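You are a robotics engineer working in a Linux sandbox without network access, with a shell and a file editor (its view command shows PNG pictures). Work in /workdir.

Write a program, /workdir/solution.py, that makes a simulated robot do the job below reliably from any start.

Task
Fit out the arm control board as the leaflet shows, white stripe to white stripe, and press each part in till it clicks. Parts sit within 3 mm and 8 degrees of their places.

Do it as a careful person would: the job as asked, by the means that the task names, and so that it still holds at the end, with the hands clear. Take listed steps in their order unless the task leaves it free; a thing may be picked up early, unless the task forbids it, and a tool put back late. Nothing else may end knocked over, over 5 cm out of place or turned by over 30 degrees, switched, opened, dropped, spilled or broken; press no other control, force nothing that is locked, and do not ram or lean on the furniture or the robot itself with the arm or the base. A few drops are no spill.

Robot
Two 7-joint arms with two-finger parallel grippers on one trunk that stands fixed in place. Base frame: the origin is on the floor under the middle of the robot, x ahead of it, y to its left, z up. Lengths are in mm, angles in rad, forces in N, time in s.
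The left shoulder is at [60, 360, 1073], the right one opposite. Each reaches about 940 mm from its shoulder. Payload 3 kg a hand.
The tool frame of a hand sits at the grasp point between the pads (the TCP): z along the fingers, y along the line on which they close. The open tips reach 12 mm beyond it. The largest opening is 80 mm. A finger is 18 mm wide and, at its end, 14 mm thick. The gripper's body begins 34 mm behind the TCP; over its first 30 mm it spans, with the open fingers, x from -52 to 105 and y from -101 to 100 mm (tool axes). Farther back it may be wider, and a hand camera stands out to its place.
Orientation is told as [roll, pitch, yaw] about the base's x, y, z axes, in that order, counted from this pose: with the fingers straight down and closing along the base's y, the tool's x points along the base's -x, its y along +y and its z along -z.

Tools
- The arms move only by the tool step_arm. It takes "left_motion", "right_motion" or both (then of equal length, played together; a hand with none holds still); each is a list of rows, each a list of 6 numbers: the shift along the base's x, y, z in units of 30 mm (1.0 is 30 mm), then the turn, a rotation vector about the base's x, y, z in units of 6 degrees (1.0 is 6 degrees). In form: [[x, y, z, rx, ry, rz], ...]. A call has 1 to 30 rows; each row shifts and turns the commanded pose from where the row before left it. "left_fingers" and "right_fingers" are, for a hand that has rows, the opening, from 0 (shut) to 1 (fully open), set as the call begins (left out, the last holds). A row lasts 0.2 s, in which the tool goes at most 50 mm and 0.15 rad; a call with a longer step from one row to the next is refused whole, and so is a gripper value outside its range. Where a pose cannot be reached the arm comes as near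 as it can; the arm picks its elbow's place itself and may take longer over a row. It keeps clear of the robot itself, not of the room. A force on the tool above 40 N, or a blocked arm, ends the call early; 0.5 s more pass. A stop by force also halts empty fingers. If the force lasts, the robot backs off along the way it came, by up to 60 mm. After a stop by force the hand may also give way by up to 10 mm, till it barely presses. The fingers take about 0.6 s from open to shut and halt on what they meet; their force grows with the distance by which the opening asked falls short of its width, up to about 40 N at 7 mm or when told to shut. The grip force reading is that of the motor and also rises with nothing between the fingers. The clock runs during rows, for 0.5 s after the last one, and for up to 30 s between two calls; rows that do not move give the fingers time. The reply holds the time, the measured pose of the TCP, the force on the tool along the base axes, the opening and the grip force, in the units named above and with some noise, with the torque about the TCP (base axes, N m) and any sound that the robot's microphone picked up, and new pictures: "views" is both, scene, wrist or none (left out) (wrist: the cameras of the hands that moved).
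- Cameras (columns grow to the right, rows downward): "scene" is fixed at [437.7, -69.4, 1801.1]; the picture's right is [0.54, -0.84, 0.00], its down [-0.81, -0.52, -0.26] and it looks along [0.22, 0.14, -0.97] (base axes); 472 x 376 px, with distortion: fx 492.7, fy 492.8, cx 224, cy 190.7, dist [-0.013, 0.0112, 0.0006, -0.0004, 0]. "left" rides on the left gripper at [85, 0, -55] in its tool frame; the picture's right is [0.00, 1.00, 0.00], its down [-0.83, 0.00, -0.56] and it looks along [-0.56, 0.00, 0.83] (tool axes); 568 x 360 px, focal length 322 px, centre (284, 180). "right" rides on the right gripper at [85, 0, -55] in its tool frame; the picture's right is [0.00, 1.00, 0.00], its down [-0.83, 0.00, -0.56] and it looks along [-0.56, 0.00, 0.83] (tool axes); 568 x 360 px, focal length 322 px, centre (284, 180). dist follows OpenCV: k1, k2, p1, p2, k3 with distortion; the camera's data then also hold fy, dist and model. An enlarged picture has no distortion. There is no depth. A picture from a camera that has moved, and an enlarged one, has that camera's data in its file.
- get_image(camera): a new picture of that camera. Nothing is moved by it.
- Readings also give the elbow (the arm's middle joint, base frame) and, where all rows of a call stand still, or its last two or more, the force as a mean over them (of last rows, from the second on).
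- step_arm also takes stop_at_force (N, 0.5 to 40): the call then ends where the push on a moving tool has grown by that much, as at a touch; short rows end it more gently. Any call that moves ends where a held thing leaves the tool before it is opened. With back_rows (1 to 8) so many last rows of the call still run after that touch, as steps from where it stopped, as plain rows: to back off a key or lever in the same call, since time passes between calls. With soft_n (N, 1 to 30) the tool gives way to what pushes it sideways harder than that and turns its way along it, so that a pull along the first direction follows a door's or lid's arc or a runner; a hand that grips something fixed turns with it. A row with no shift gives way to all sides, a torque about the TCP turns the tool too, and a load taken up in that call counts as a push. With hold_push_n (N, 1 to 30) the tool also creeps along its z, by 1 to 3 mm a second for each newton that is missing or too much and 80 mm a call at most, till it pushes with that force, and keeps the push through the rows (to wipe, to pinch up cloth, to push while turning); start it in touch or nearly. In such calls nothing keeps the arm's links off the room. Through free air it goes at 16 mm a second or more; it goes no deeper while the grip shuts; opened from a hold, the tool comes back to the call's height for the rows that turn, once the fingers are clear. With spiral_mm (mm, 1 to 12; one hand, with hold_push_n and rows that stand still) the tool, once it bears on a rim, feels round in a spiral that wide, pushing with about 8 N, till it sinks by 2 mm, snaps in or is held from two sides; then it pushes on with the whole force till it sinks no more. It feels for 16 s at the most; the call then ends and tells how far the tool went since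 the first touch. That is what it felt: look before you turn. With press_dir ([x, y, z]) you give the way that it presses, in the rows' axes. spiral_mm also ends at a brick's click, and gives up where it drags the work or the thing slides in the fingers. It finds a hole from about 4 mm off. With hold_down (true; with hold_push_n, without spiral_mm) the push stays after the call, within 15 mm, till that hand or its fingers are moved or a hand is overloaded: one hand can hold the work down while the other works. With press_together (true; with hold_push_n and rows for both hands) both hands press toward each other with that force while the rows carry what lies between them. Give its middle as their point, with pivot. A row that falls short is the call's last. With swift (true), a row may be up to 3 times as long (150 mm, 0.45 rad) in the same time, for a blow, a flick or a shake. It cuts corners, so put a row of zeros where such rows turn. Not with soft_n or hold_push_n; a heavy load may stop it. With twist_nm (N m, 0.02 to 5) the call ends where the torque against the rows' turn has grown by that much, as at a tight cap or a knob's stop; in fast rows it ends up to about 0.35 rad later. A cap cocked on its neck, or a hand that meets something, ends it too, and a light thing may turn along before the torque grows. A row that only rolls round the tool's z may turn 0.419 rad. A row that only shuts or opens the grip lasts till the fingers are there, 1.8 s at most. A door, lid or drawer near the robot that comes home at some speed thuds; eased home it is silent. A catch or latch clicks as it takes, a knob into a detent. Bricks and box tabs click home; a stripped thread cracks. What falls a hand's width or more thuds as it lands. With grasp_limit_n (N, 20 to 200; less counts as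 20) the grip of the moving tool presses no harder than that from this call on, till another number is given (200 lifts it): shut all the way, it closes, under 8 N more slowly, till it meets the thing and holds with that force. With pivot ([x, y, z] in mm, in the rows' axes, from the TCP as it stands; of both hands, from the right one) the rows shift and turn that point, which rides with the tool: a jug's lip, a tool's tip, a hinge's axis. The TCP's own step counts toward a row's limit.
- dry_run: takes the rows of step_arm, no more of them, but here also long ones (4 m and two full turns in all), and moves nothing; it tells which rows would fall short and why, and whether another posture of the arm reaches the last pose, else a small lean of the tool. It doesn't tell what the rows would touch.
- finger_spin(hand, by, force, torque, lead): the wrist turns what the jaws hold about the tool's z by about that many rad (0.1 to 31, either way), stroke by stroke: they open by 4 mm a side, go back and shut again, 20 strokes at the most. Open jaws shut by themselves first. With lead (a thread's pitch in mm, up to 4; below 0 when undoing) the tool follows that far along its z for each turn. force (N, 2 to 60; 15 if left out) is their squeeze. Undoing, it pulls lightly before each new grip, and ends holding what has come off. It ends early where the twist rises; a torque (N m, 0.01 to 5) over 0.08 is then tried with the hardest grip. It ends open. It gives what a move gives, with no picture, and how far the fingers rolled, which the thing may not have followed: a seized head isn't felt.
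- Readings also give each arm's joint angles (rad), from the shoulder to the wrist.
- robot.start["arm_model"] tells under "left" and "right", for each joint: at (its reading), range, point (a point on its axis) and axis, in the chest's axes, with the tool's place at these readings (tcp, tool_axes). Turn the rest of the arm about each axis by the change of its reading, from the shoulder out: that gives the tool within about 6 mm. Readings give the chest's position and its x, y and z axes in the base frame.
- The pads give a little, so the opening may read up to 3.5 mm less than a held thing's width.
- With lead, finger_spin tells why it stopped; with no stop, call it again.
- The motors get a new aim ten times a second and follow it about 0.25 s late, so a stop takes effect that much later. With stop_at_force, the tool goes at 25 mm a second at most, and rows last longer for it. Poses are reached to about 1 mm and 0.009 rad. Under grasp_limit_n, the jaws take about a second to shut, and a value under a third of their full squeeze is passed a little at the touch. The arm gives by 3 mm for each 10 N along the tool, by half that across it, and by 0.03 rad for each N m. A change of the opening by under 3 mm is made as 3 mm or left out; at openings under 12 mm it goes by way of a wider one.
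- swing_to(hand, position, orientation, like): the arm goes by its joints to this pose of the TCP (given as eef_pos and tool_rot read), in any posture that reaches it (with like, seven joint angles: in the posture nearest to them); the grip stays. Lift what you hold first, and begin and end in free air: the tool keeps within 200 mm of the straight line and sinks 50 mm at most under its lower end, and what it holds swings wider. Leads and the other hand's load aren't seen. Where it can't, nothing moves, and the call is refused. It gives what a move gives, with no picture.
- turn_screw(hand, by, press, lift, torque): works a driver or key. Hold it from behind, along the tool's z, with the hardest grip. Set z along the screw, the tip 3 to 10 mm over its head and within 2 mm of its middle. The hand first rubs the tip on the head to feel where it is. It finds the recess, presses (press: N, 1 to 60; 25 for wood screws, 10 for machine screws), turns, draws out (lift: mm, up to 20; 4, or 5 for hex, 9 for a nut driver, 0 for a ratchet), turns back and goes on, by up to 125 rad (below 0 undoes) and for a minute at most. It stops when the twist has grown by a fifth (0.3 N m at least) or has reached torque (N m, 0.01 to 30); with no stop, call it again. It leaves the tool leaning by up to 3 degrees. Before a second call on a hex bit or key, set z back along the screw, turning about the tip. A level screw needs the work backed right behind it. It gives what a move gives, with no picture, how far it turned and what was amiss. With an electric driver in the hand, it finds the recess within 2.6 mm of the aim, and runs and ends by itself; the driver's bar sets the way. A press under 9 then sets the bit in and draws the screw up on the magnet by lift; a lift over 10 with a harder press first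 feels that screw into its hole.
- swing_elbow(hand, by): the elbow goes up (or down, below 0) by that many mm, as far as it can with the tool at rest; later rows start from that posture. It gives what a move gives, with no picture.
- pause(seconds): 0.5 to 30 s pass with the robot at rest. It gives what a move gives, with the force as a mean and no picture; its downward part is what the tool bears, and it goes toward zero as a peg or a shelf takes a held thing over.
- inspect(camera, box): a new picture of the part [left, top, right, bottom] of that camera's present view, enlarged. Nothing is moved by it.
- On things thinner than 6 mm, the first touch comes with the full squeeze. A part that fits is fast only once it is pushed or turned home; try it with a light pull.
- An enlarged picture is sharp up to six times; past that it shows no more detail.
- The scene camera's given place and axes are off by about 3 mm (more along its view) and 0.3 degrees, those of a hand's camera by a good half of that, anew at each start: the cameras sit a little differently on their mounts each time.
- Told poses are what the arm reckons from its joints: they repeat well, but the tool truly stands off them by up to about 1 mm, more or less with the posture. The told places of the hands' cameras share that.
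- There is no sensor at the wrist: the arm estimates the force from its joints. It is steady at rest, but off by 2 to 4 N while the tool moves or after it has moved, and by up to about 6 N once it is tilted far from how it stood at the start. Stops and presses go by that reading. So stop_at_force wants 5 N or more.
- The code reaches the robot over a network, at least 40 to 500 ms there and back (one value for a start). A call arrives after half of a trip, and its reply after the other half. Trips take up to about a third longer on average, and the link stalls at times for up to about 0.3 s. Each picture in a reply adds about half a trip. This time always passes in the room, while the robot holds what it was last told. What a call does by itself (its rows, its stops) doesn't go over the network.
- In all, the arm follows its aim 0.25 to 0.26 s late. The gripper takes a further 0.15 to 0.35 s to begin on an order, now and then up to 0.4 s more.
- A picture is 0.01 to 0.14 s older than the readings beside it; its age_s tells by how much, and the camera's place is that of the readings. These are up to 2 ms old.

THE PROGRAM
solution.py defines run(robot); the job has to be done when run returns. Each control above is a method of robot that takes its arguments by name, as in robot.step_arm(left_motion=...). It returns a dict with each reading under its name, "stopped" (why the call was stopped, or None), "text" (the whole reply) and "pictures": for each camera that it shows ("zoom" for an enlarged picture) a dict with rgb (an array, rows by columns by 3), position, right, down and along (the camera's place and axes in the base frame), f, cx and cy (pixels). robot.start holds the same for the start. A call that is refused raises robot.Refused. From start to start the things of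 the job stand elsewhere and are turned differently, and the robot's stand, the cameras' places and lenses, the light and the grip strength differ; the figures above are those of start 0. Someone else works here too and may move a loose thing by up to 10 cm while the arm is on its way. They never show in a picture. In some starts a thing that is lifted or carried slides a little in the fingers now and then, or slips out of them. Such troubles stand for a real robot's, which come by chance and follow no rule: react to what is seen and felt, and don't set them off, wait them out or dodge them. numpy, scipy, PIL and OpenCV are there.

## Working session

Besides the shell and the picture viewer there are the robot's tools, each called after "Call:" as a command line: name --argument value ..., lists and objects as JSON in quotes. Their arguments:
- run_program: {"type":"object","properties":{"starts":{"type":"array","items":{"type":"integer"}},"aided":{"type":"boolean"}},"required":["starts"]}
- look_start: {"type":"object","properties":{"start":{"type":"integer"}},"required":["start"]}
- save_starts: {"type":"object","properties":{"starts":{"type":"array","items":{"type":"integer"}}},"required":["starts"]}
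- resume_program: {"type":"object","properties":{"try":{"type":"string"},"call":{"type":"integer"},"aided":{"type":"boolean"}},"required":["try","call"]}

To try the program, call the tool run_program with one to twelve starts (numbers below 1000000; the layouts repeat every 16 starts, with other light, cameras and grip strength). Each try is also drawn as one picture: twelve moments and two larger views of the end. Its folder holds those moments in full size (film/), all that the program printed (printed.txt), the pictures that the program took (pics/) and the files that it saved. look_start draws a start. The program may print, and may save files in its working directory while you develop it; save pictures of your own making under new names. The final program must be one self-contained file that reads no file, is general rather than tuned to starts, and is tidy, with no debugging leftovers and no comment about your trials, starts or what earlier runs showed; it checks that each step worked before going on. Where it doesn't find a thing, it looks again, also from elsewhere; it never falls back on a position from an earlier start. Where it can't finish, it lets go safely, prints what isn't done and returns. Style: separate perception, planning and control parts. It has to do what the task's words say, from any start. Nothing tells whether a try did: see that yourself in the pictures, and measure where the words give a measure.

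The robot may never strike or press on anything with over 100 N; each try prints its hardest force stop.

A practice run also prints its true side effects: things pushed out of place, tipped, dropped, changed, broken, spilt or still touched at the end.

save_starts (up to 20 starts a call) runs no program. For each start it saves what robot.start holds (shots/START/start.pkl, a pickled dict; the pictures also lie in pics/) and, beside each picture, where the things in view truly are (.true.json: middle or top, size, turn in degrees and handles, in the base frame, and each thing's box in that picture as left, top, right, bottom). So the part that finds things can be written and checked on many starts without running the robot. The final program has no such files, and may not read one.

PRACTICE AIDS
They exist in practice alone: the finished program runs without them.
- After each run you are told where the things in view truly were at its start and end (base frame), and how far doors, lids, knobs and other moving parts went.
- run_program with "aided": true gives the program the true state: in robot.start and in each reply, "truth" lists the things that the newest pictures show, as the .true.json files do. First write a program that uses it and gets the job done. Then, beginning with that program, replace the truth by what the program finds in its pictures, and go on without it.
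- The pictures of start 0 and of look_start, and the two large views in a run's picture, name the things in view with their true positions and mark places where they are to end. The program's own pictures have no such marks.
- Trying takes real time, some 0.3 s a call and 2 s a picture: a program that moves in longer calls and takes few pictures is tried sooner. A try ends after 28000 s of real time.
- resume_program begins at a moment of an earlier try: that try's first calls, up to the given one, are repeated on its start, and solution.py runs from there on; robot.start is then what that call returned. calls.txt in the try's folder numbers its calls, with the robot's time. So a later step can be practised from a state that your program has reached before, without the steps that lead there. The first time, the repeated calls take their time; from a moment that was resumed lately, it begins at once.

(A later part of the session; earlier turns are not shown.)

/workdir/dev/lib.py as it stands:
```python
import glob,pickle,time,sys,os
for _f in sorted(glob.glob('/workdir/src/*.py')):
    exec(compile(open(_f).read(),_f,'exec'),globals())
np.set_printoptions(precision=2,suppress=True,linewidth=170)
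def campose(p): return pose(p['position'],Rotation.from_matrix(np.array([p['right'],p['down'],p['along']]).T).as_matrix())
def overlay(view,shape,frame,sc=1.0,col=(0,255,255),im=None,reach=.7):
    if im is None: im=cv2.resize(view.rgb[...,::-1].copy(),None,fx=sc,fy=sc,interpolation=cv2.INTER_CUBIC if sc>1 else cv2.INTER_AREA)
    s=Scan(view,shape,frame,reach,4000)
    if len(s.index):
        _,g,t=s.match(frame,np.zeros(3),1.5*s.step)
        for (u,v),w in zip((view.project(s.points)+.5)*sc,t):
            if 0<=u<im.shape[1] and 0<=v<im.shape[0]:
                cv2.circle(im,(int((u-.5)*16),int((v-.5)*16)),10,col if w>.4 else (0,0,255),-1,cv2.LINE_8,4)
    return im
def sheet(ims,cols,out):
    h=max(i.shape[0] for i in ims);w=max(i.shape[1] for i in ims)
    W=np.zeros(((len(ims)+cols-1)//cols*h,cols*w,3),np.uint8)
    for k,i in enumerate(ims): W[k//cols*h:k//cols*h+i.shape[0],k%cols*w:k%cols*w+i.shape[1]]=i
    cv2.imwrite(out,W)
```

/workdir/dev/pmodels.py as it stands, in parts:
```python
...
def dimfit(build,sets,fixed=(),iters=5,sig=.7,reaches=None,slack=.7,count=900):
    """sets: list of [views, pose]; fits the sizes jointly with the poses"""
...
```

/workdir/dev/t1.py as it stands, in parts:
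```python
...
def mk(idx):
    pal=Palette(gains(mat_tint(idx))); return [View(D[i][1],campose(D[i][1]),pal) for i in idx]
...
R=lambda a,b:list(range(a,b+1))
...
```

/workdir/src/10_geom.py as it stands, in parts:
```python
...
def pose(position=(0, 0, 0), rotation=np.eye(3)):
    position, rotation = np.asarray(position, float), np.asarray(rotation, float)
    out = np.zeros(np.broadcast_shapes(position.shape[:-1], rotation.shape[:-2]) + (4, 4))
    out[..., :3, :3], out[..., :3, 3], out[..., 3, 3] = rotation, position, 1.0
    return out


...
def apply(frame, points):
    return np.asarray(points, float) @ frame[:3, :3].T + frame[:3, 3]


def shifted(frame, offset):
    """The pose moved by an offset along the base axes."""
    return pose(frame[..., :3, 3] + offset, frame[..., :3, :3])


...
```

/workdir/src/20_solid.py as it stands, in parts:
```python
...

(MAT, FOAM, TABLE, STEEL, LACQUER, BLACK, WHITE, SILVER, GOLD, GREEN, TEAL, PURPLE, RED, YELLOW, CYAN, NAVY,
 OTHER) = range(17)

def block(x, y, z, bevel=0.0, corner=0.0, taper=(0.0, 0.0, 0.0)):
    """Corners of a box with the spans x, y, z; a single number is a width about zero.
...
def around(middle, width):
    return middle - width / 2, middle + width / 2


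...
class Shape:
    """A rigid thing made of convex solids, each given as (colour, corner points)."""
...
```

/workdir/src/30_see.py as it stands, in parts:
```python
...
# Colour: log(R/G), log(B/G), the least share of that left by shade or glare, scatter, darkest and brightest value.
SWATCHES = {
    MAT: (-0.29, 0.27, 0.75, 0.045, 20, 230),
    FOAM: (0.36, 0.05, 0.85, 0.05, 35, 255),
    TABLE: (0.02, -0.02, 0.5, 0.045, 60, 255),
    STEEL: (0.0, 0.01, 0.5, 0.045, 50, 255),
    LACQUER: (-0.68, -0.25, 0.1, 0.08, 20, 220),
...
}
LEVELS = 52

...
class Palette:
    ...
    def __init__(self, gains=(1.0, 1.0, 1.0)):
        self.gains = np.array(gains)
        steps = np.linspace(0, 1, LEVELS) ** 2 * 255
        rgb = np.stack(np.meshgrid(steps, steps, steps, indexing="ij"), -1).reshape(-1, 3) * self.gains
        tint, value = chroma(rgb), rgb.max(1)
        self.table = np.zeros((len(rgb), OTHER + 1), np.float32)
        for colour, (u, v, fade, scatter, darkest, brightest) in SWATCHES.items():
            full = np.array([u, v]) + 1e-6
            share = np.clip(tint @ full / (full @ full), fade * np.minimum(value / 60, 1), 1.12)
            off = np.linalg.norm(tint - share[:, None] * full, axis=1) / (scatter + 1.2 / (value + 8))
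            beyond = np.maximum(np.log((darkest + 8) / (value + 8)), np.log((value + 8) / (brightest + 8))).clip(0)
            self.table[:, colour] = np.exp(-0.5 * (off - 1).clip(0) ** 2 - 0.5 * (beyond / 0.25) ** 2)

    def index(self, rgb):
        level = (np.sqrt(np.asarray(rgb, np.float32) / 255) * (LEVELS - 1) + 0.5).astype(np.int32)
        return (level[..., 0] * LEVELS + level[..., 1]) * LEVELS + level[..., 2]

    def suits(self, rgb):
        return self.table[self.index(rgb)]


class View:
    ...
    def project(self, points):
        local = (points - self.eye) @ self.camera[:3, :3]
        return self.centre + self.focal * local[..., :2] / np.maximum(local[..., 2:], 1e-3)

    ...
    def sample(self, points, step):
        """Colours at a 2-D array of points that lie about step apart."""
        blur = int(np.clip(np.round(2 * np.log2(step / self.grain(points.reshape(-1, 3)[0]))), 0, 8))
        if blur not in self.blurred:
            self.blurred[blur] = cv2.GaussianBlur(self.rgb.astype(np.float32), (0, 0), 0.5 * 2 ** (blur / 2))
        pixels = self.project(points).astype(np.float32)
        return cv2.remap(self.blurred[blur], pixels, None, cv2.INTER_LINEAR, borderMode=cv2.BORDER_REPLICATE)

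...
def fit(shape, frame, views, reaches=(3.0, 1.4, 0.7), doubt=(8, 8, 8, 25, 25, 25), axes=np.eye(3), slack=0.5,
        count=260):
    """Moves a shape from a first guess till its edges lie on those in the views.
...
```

View /workdir/tmp/a.png

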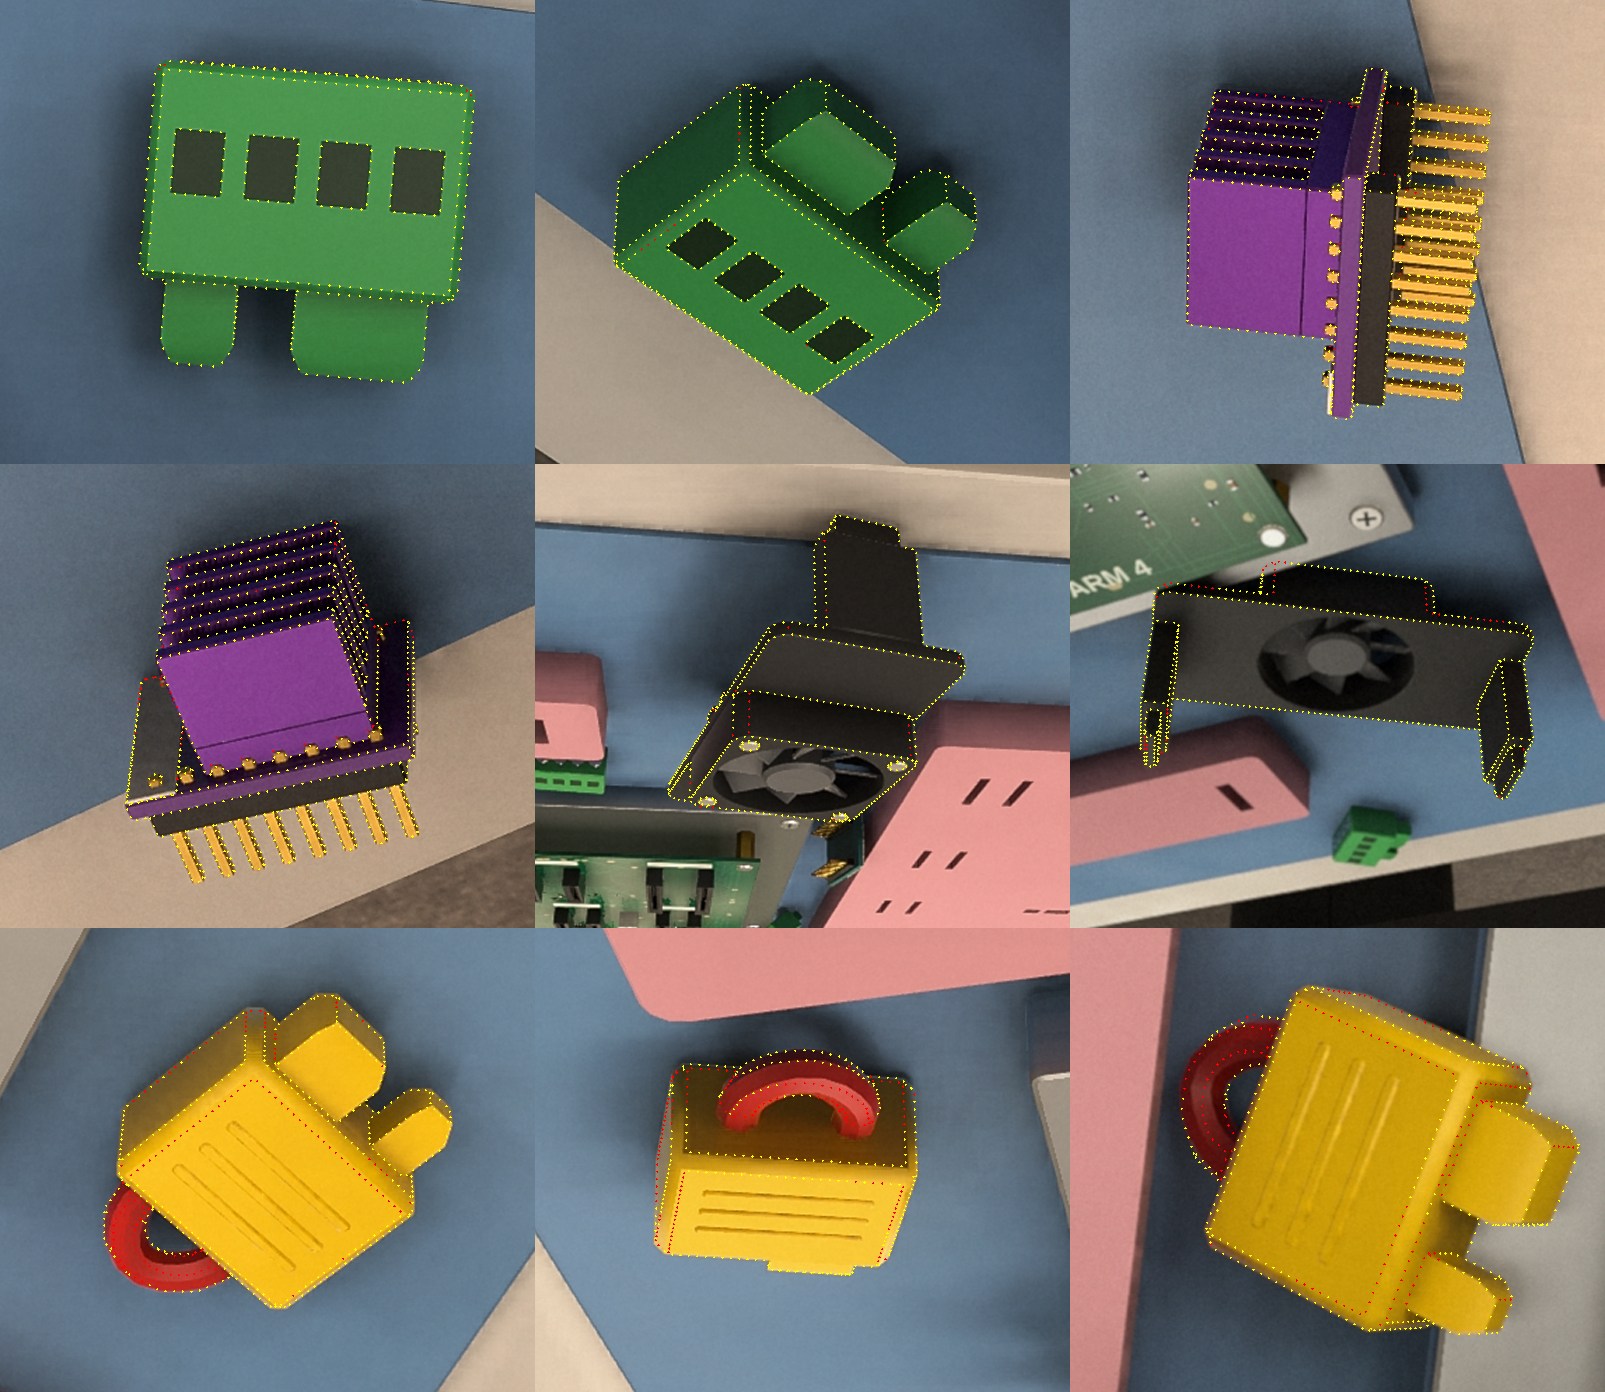

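```bash
cd /workdir/dev && export OPENBLAS_NUM_THREADS=1; python3 - <<'EOF'
from t1 import *
import json
for c in ['scene','left','right']:
  for t in json.load(open(f'../shots/0/pics/000_{c}.true.json'))['things']:
    if t['size'][0]>60 and c=='scene': print(t)
def ortho(v,T,z,xr,yr,res):
    xs=np.arange(xr[1],xr[0],-res); ys=np.arange(yr[1],yr[0],-res); X,Y=np.meshgrid(xs,ys,indexing='ij')
    P=apply(T,np.stack([X,Y,np.full_like(X,z)],-1)); im=cv2.remap(v.rgb,v.project(P).astype(np.float32),None,cv2.INTER_CUBIC)[...,::-1].copy()
    for x in range(int(xr[0]//10+1)*10,int(xr[1]),10):
        r=int((xr[1]-x)/res); im[r,::4]=(0,255,255); cv2.putText(im,str(x),(2,r),0,.4,(0,255,255))
    for y in range(int(yr[0]//10+1)*10,int(yr[1]),10):
        c=int((yr[1]-y)/res); im[::4,c]=(0,255,255); cv2.putText(im,str(y),(c,12),0,.4,(0,255,255))
    return im
V=mk([29,31]); T=pose((696,37,760))
sheet([ortho(V[0],T,0,(-90,85),(-125,125),.2),ortho(V[1],T,0,(-75,75),(-125,125),.2)],1,'../tmp/a.png')
EOF
```

```text
{'name': 'cooling fan', 'centre': [490.0, 330.0, 762.0], 'size': [86.0, 40.0, 41.0], 'yaw': 156.0, 'tilt': 1, 'foot_top_z': [740.0, 783.0], 'box': [59, 177, 102, 213]}
```

View /workdir/tmp/a.png

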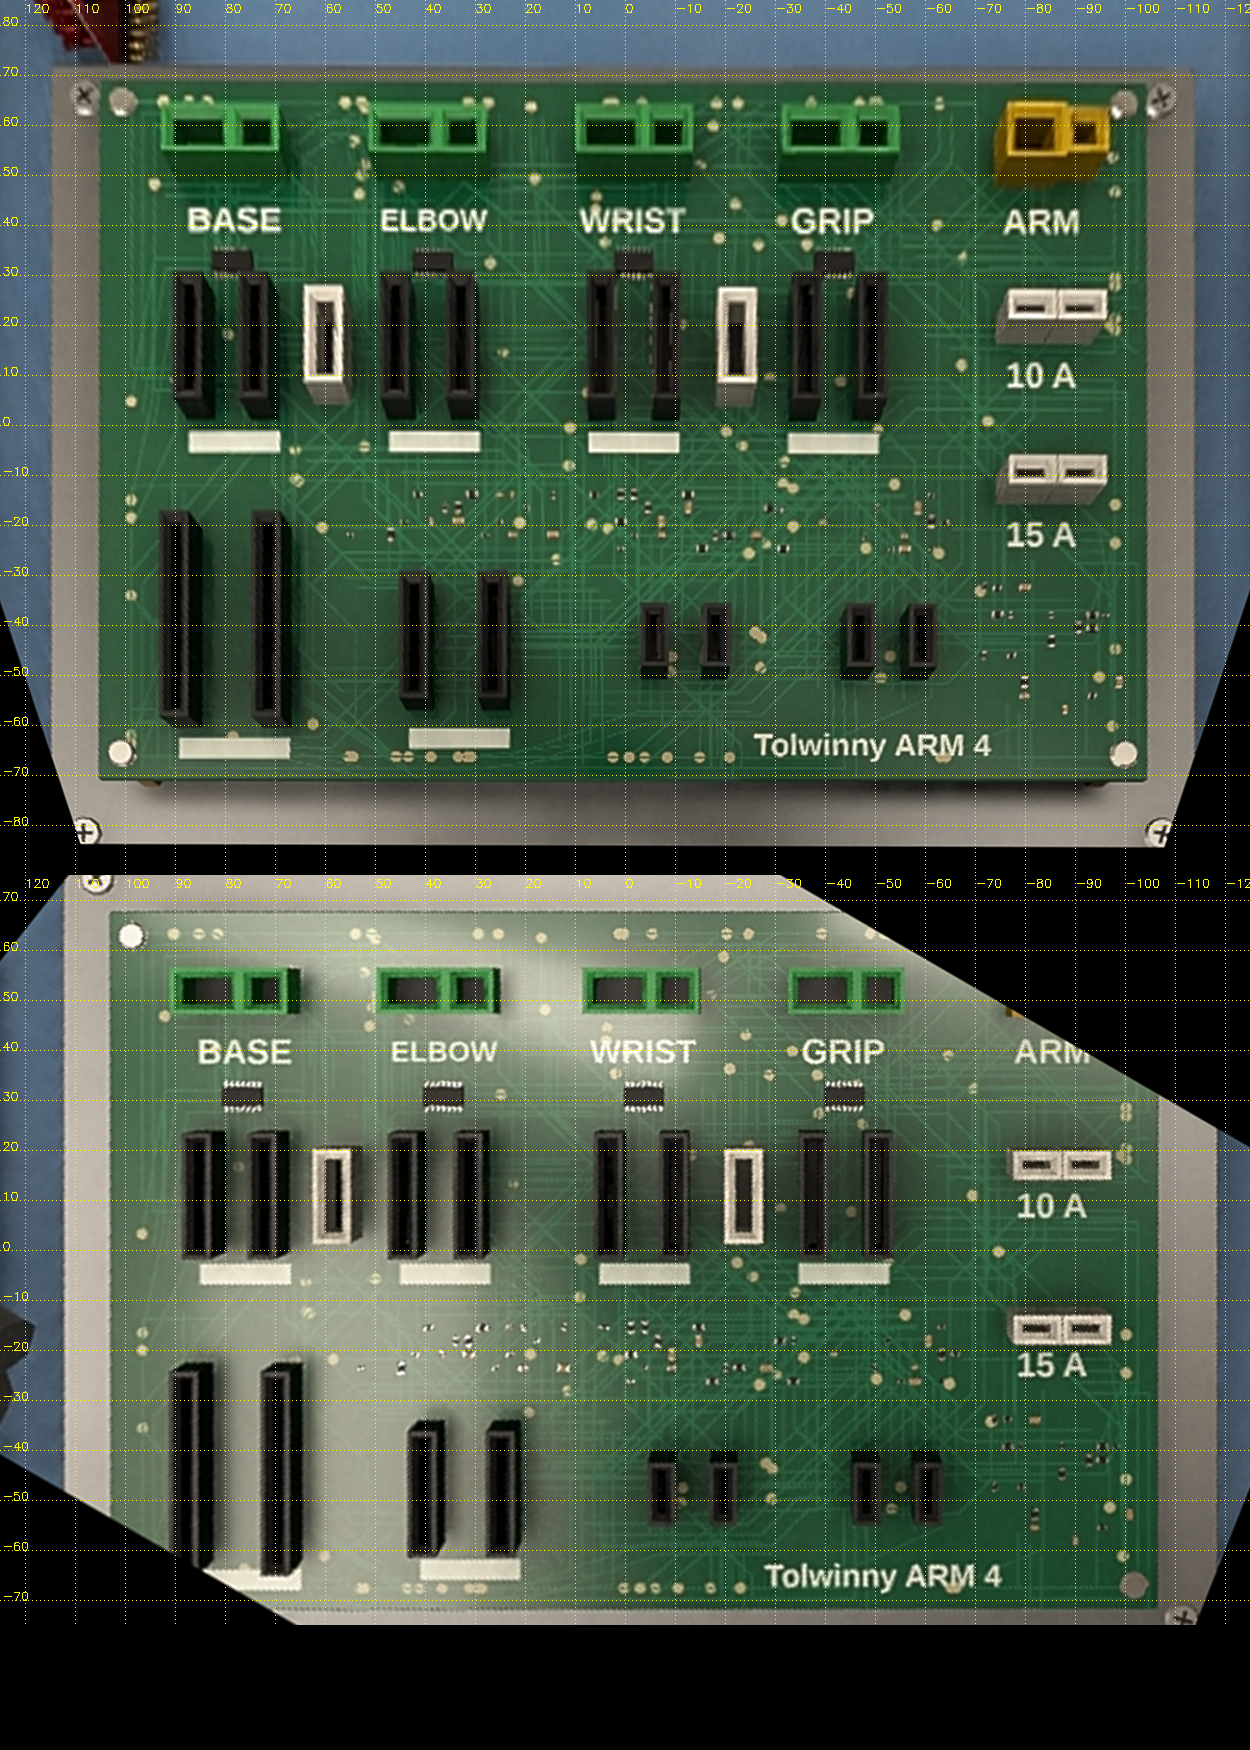

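```bash
cd /workdir/dev && export OPENBLAS_NUM_THREADS=1; cat >> pmodels.py <<'EOF'
def board(p):
    S=[(LACQUER,block(p.a,p.b,(-1.6,0))),(STEEL,block(around(p.sx,p.sa),around(p.sy,p.sb),(p.sz-8,p.sz)))]
    def sock(c,x,y,a,b,h=None): S.append((c,block(around(x,a),around(y,b),(0,h or p.h))))
    def stripe(x,y,w): S.append((WHITE,block(around(x,p.sw),around(y,w),(0,p.st))))
    for k in range(4):
        y=p.y0-k*p.pitch
        sock(GREEN,p.px,y+p.py,p.pa,p.pb,p.ph)
        for s in(-1,1): sock(BLACK,p.dx_,y+s*p.dr,p.da,p.db)
        stripe(p.dsx,y,p.dsw)
    for s in(-1,1):
        sock(WHITE,p.fx,p.fy+s*p.fr,p.fa,p.fb,p.fh)
        sock(BLACK,p.cx,p.cy+s*p.cr,p.ca,p.db); sock(BLACK,p.nx,p.ny+s*p.nr,p.da,p.db)
        for y in(p.ry1,p.ry2): sock(BLACK,p.rx,y+s*p.rr,p.ra,p.rb,p.rh)
    stripe(p.csx,p.cy,p.csw); stripe(p.nsx,p.ny,p.nsw)
    for x in(p.ux1,p.ux2): sock(WHITE,x,p.uy,p.ua,p.ub,p.uh)
    sock(YELLOW,p.ax,p.ay1,p.aa1,p.ab1,p.ah); sock(YELLOW,p.ax,p.ay2,p.aa2,p.ab2,p.ah)
    return S
board.p=dict(a=138,b=208,sa=162,sb=232,sx=0,sy=0,sz=-10,h=7,ph=7,fh=7,rh=7,uh=7,ah=7,sw=4,st=.1,y0=78.3,pitch=40,px=54,py=0,pa=9,pb=22.5,dx_=13.5,dr=6.35,da=24,db=5,dsx=-2.5,dsw=18,
  fx=13.5,fy=18.3,fr=40,fa=18,fb=7.5,cx=-39,cy=78.3,cr=8.9,ca=39,nx=-44,ny=33,nr=7.6,ry1=-12,ry2=-52,rx=-44,rr=6,ra=12,rb=5.3,csx=-63.5,csw=22,nsx=-61.5,nsw=20,ux1=19.5,ux2=-13,uy=-83,ua=5.5,ub=19,ax=54,ay1=-79,aa1=10,ab1=11.3,ay2=-89,aa2=8,ab2=8)
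EOF
cat > t2.py <<'EOF'
from t1 import *
V=mk(R(29,46)); sh=Shape(board(NS(**board.p)),2)
r=fit(sh,pose((695,37,760)),V[:3],reaches=(6,3,2),slack=1,count=600); print(r.pose,r.support)
S=[[V,r.pose]]
p=dimfit(board,S,fixed=('st',),iters=7,sig=1.5,reaches=(3,3,2,1.5,1.2,.8,.8),slack=1,count=1500)
print(S[0][1]); pickle.dump((p,S[0][1:]),open('../data/fit_board.pkl','wb'))
sh=Shape(board(NS(**p)),.8)
sheet([overlay(V[k],sh,shifted(S[0][1],S[0][2][k]),1.4) for k in (0,4,6,8,10,15)],2,'../tmp/a.png')
EOF
time python3 t2.py
```

```text
[[  1.     0.    -0.01 693.87]
 [ -0.     1.    -0.    35.85]
 [  0.01   0.     1.   761.34]
 [  0.     0.     0.     1.  ]] 0.5697863587042408
board support [0.63] a=138.65? b=208.11? sa=168.97? sb=240.11? sx=0.03 sy=-0.01 sz=-11.42 h=6.96 ph=6.80 fh=7.18 rh=6.90 uh=7.15 ah=6.77? sw=4.08 y0=77.38 pitch=39.71 px=53.47 py=-0.01 pa=9.00 pb=22.54 dx_=13.43 dr=6.33 da=23.12 db=3.81 dsx=-2.55 dsw=17.97 fx=13.31 fy=17.84 fr=39.75 fa=17.02 fb=6.40 cx=-39.75 cy=77.70 cr=9.06 ca=38.62? nx=-43.85 ny=32.78 nr=7.53 ry1=-11.50 ry2=-51.65 rx=-43.78 rr=5.93 ra=10.39 rb=3.71 csx=-63.20 csw=22.98? nsx=-61.24 nsw=19.82? ux1=19.37 ux2=-12.55 uy=-83.27? ua=4.04 ub=18.63 ax=53.51 ay1=-79.30? aa1=10.16? ab1=11.38? ay2=-89.08? aa2=8.16? ab2=8.10?
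[[  1.    -0.     0.   693.85]
 [  0.     1.    -0.    36.03]
 [ -0.     0.     1.   761.82]
 [  0.     0.     0.     1.  ]]
real	0m8.903s
user	0m6.955s
sys	0m0.400s
```

View /workdir/tmp/a.png

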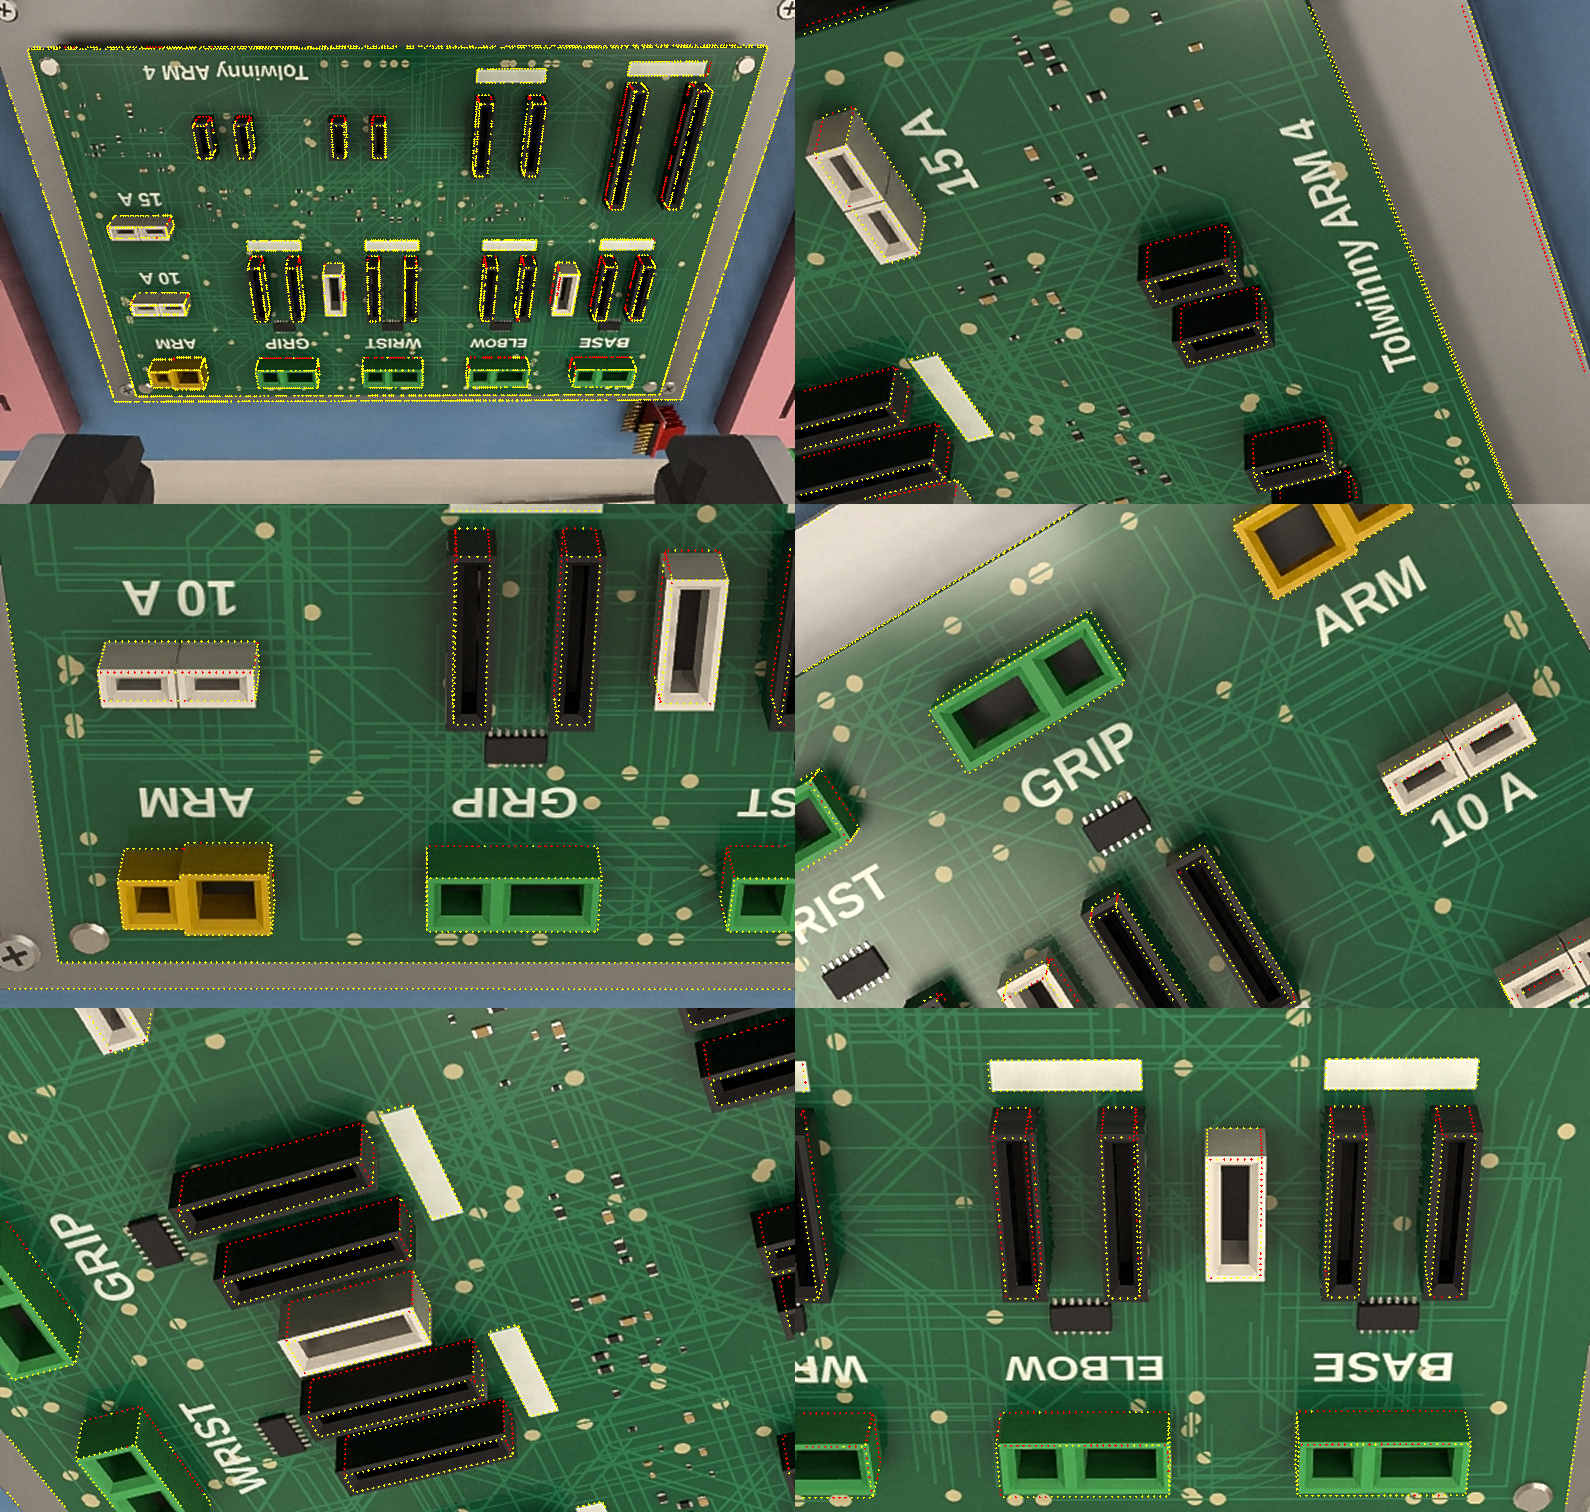

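```bash
cd /workdir/dev && export OPENBLAS_NUM_THREADS=1; python3 - <<'EOF'
from t1 import *
p,(T,sf)=pickle.load(open('../data/fit_board.pkl','rb'))
V=mk(R(29,46))
def ortho(v,T,z,xr,yr,res):
    xs=np.arange(xr[1],xr[0],-res); ys=np.arange(yr[1],yr[0],-res); X,Y=np.meshgrid(xs,ys,indexing='ij')
    P=apply(T,np.stack([X,Y,np.full_like(X,z)],-1)); im=cv2.remap(v.rgb,v.project(P).astype(np.float32),None,cv2.INTER_CUBIC)[...,::-1].copy()
    im=(255*(im/255)**.55).astype(np.uint8)
    for x in range(int(xr[0])+1,int(xr[1])):
        r=int((xr[1]-x)/res); im[r,:(14 if x%5==0 else 6)]=(0,255,255)
        if x%5==0: cv2.putText(im,str(x),(16,r),0,.4,(0,255,255))
    for y in range(int(yr[0])+1,int(yr[1])):
        c=int((yr[1]-y)/res); im[:(14 if y%5==0 else 6),c]=(0,255,255)
        if y%5==0: cv2.putText(im,str(y),(c,26),0,.4,(0,255,255))
    return im
sheet([ortho(V[k],shifted(T,sf[k]),7,xr,yr,.06) for k,xr,yr in ((11,(-2,28),(-54,-14)),(8,(8,38),(-98,-58)),(5,(-58,-28),(-70,-30)),(8,(40,70),(-98,-28)))][:3]+[ortho(V[8],shifted(T,sf[8]),7,(40,70),(-62,-22),.06)],2,'../tmp/a.png')
v=V[11]; P=apply(shifted(T,sf[11]),np.array([[[13,y,7] for y in np.arange(-53,-43,.4)]])); c=v.sample(P,.2)[0]
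for x,s in zip(c,v.palette.suits(c)): print(x.round(),s[[LACQUER,BLACK]],end=';')
EOF
```

```text
[41. 58. 43.] [1.   0.03];[39. 56. 40.] [1.   0.01];[37. 53. 39.] [1.   0.02];[33. 50. 36.] [1. 0.];[32. 48. 34.] [1.   0.02];[49. 54. 45.] [1.   0.92];[64. 61. 56.] [1. 1.];[55. 51. 47.] [1. 1.];[29. 27. 24.] [1. 1.];[31. 28. 26.] [1. 1.];[29. 27. 24.] [1. 1.];[28. 26. 23.] [1. 1.];[26. 24. 21.] [1. 1.];[26. 24. 21.] [1. 1.];[22. 19. 17.] [1. 1.];[25. 24. 20.] [1. 1.];[25. 22. 19.] [1. 1.];[55. 50. 47.] [1. 1.];[65. 61. 56.] [1. 1.];[55. 58. 49.] [1. 1.];[48. 58. 46.] [1.   0.57];[50. 63. 49.] [1.   0.42];[50. 59. 47.] [1.   0.42];[50. 61. 48.] [1.   0.42];[52. 64. 50.] [1.   0.17];
```

View /workdir/tmp/a.png

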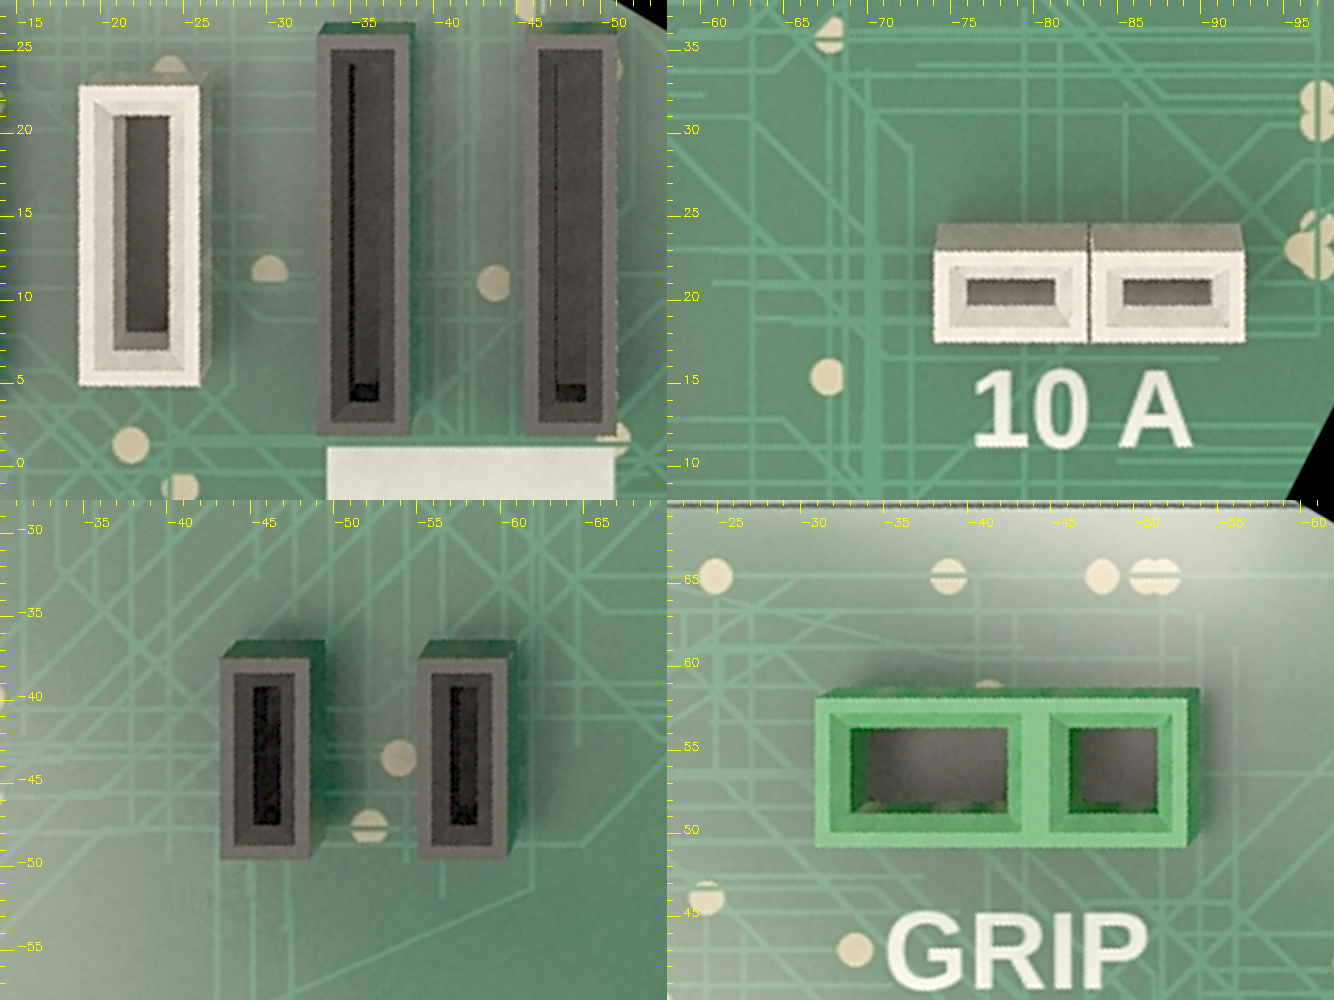

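```bash
cd /workdir/dev && export OPENBLAS_NUM_THREADS=1; python3 - <<'EOF'
s=open('../src/20_solid.py').read()
s=s.replace("CYAN, NAVY,\n OTHER) = range(17)","CYAN, NAVY,\n HOLLOW, OTHER) = range(18)")
open('../src/20_solid.py','w').write(s)
s=open('../src/30_see.py').read()
a=s.index('SWATCHES = {'); b=s.index('LEVELS = 52')
s=s[:a]+'''SWATCHES = (
    (MAT, -0.29, 0.27, 0.75, 0.045, 20, 230),
    (FOAM, 0.36, 0.05, 0.85, 0.05, 35, 255),
    (TABLE, 0.02, -0.02, 0.5, 0.045, 60, 255),
    (STEEL, 0.0, 0.01, 0.5, 0.045, 50, 255),
    (LACQUER, -0.68, -0.25, 0.4, 0.06, 15, 160),
    (LACQUER, -0.3, -0.12, 0.15, 0.04, 90, 230),
    (BLACK, 0.0, 0.0, 0.5, 0.07, 0, 75),
    (WHITE, 0.0, 0.0, 0.5, 0.05, 90, 255),
    (SILVER, 0.0, 0.0, 0.5, 0.07, 40, 255),
    (GOLD, 0.25, -0.85, 0.4, 0.11, 45, 255),
    (GREEN, -0.8, -0.5, 0.7, 0.09, 25, 220),
    (TEAL, -0.8, 0.03, 0.5, 0.09, 15, 170),
    (PURPLE, 0.7, 1.0, 0.45, 0.14, 15, 220),
    (RED, 1.1, 0.08, 0.65, 0.12, 25, 255),
    (YELLOW, 0.22, -1.6, 0.6, 0.14, 50, 255),
    (CYAN, -0.95, 0.47, 0.7, 0.075, 25, 230),
    (NAVY, -0.76, 0.72, 0.6, 0.08, 20, 230),
    (HOLLOW, 0.0, 0.0, 0.5, 0.6, 0, 255),
)
'''+s[b:]
s=s.replace("for colour, (u, v, fade, scatter, darkest, brightest) in SWATCHES.items():","for colour, u, v, fade, scatter, darkest, brightest in SWATCHES:")
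s=s.replace("self.table[:, colour] = np.exp(-0.5 * (off - 1).clip(0) ** 2 - 0.5 * (beyond / 0.25) ** 2)","suits = np.exp(-0.5 * (off - 1).clip(0) ** 2 - 0.5 * (beyond / 0.25) ** 2)\n            self.table[:, colour] = np.maximum(self.table[:, colour], suits)")
open('../src/30_see.py','w').write(s)
s=open('pmodels.py').read()
s=s.replace("def sock(c,x,y,a,b,h=None): S.append((c,block(around(x,a),around(y,b),(0,h or p.h))))","""def sock(c,x,y,a,b,h=None):
        h=p.h
        S.append((c,block(around(x,a),around(y,b),(0,h))))
        if c in(BLACK,WHITE): S.append((HOLLOW,block(around(x,a-2*p.rim),around(y,b-2*p.rim),(h,h+.02))))""")
a=s.index('board.p=')
s=s[:a]+'''board.p=dict(a=140,b=210,sa=170,sb=242,sx=0,sy=0,sz=-11.6,h=7,ph=7,fh=7,rh=7,uh=7,ah=7,sw=4,st=.1,y0=78,pitch=40,px=54,py=0,pa=9,pb=22.6,dx_=13.5,dr=6.35,da=24.3,db=5.5,dsx=-2.5,dsw=18,rim=.85,
  fx=13.5,fy=18,fr=40,fa=18,fb=7.2,cx=-40,cy=78,cr=8.9,ca=39.5,nx=-44,ny=33,nr=7.6,ry1=-12,ry2=-52,rx=-44,rr=6,ra=12.1,rb=5.4,csx=-63.5,csw=23,nsx=-61.5,nsw=20,ux1=19.8,ux2=-12.3,uy=-84,ua=5.5,ub=18.8,ax=54,ay1=-80,aa1=10.2,ab1=11.4,ay2=-89.7,aa2=8.2,ab2=8.2)
'''
open('pmodels.py','w').write(s)
EOF
cat > t2.py <<'EOF'
from t1 import *
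V=mk(R(29,46)); sh=Shape(board(NS(**board.p)),2)
r=fit(sh,pose((695,37,760)),V[:3],reaches=(6,3,2),slack=1,count=600); print(r.pose,r.support)
S=[[V,r.pose]]
p=dimfit(board,S,fixed=('st','a','b','pitch','ph','fh','rh','uh','ah'),iters=6,sig=.7,reaches=(2,1.5,1.2,.8,.8,.8),slack=1,count=2000)
print(S[0][1]); pickle.dump((p,S[0][1:]),open('../data/fit_board.pkl','wb'))
sh=Shape(board(NS(**p)),.8)
sheet([overlay(V[k],sh,shifted(S[0][1],S[0][2][k]),1.3) for k in (4,6,10,15)],2,'../tmp/a.png')
EOF
time python3 t2.py
```

```text
[[  1.    -0.     0.   694.21]
 [  0.     1.    -0.    36.57]
 [ -0.     0.     1.   760.11]
 [  0.     0.     0.     1.  ]] 0.6846453449215885
board support [0.61] sa=170.72 sb=242.49? sx=0.08 sy=0.12 sz=-11.67 h=6.81 sw=4.11 y0=78.10 px=53.94 py=-0.06 pa=9.08 pb=22.72 dx_=13.95 dr=6.39 da=24.10 db=4.94 dsx=-2.54 dsw=18.08 rim=0.60 fx=13.84 fy=18.15 fr=40.03 fa=17.64 fb=6.75 cx=-40.07 cy=78.30 cr=8.92 ca=39.31 nx=-44.05 ny=33.08 nr=7.57 ry1=-11.86 ry2=-51.94 rx=-44.03 rr=5.97 ra=11.81 rb=4.74 csx=-63.77 csw=22.99? nsx=-61.80 nsw=20.03? ux1=19.94 ux2=-12.10 uy=-84.01 ua=5.01 ub=18.62 ax=53.96 ay1=-79.98? aa1=10.32? ab1=11.48? ay2=-89.79? aa2=8.30? ab2=8.20?
[[  1.    -0.     0.   694.32]
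 [  0.     1.    -0.    36.5 ]
 [ -0.     0.     1.   759.99]
 [  0.     0.     0.     1.  ]]
real	0m8.391s
user	0m7.063s
sys	0m0.614s
```

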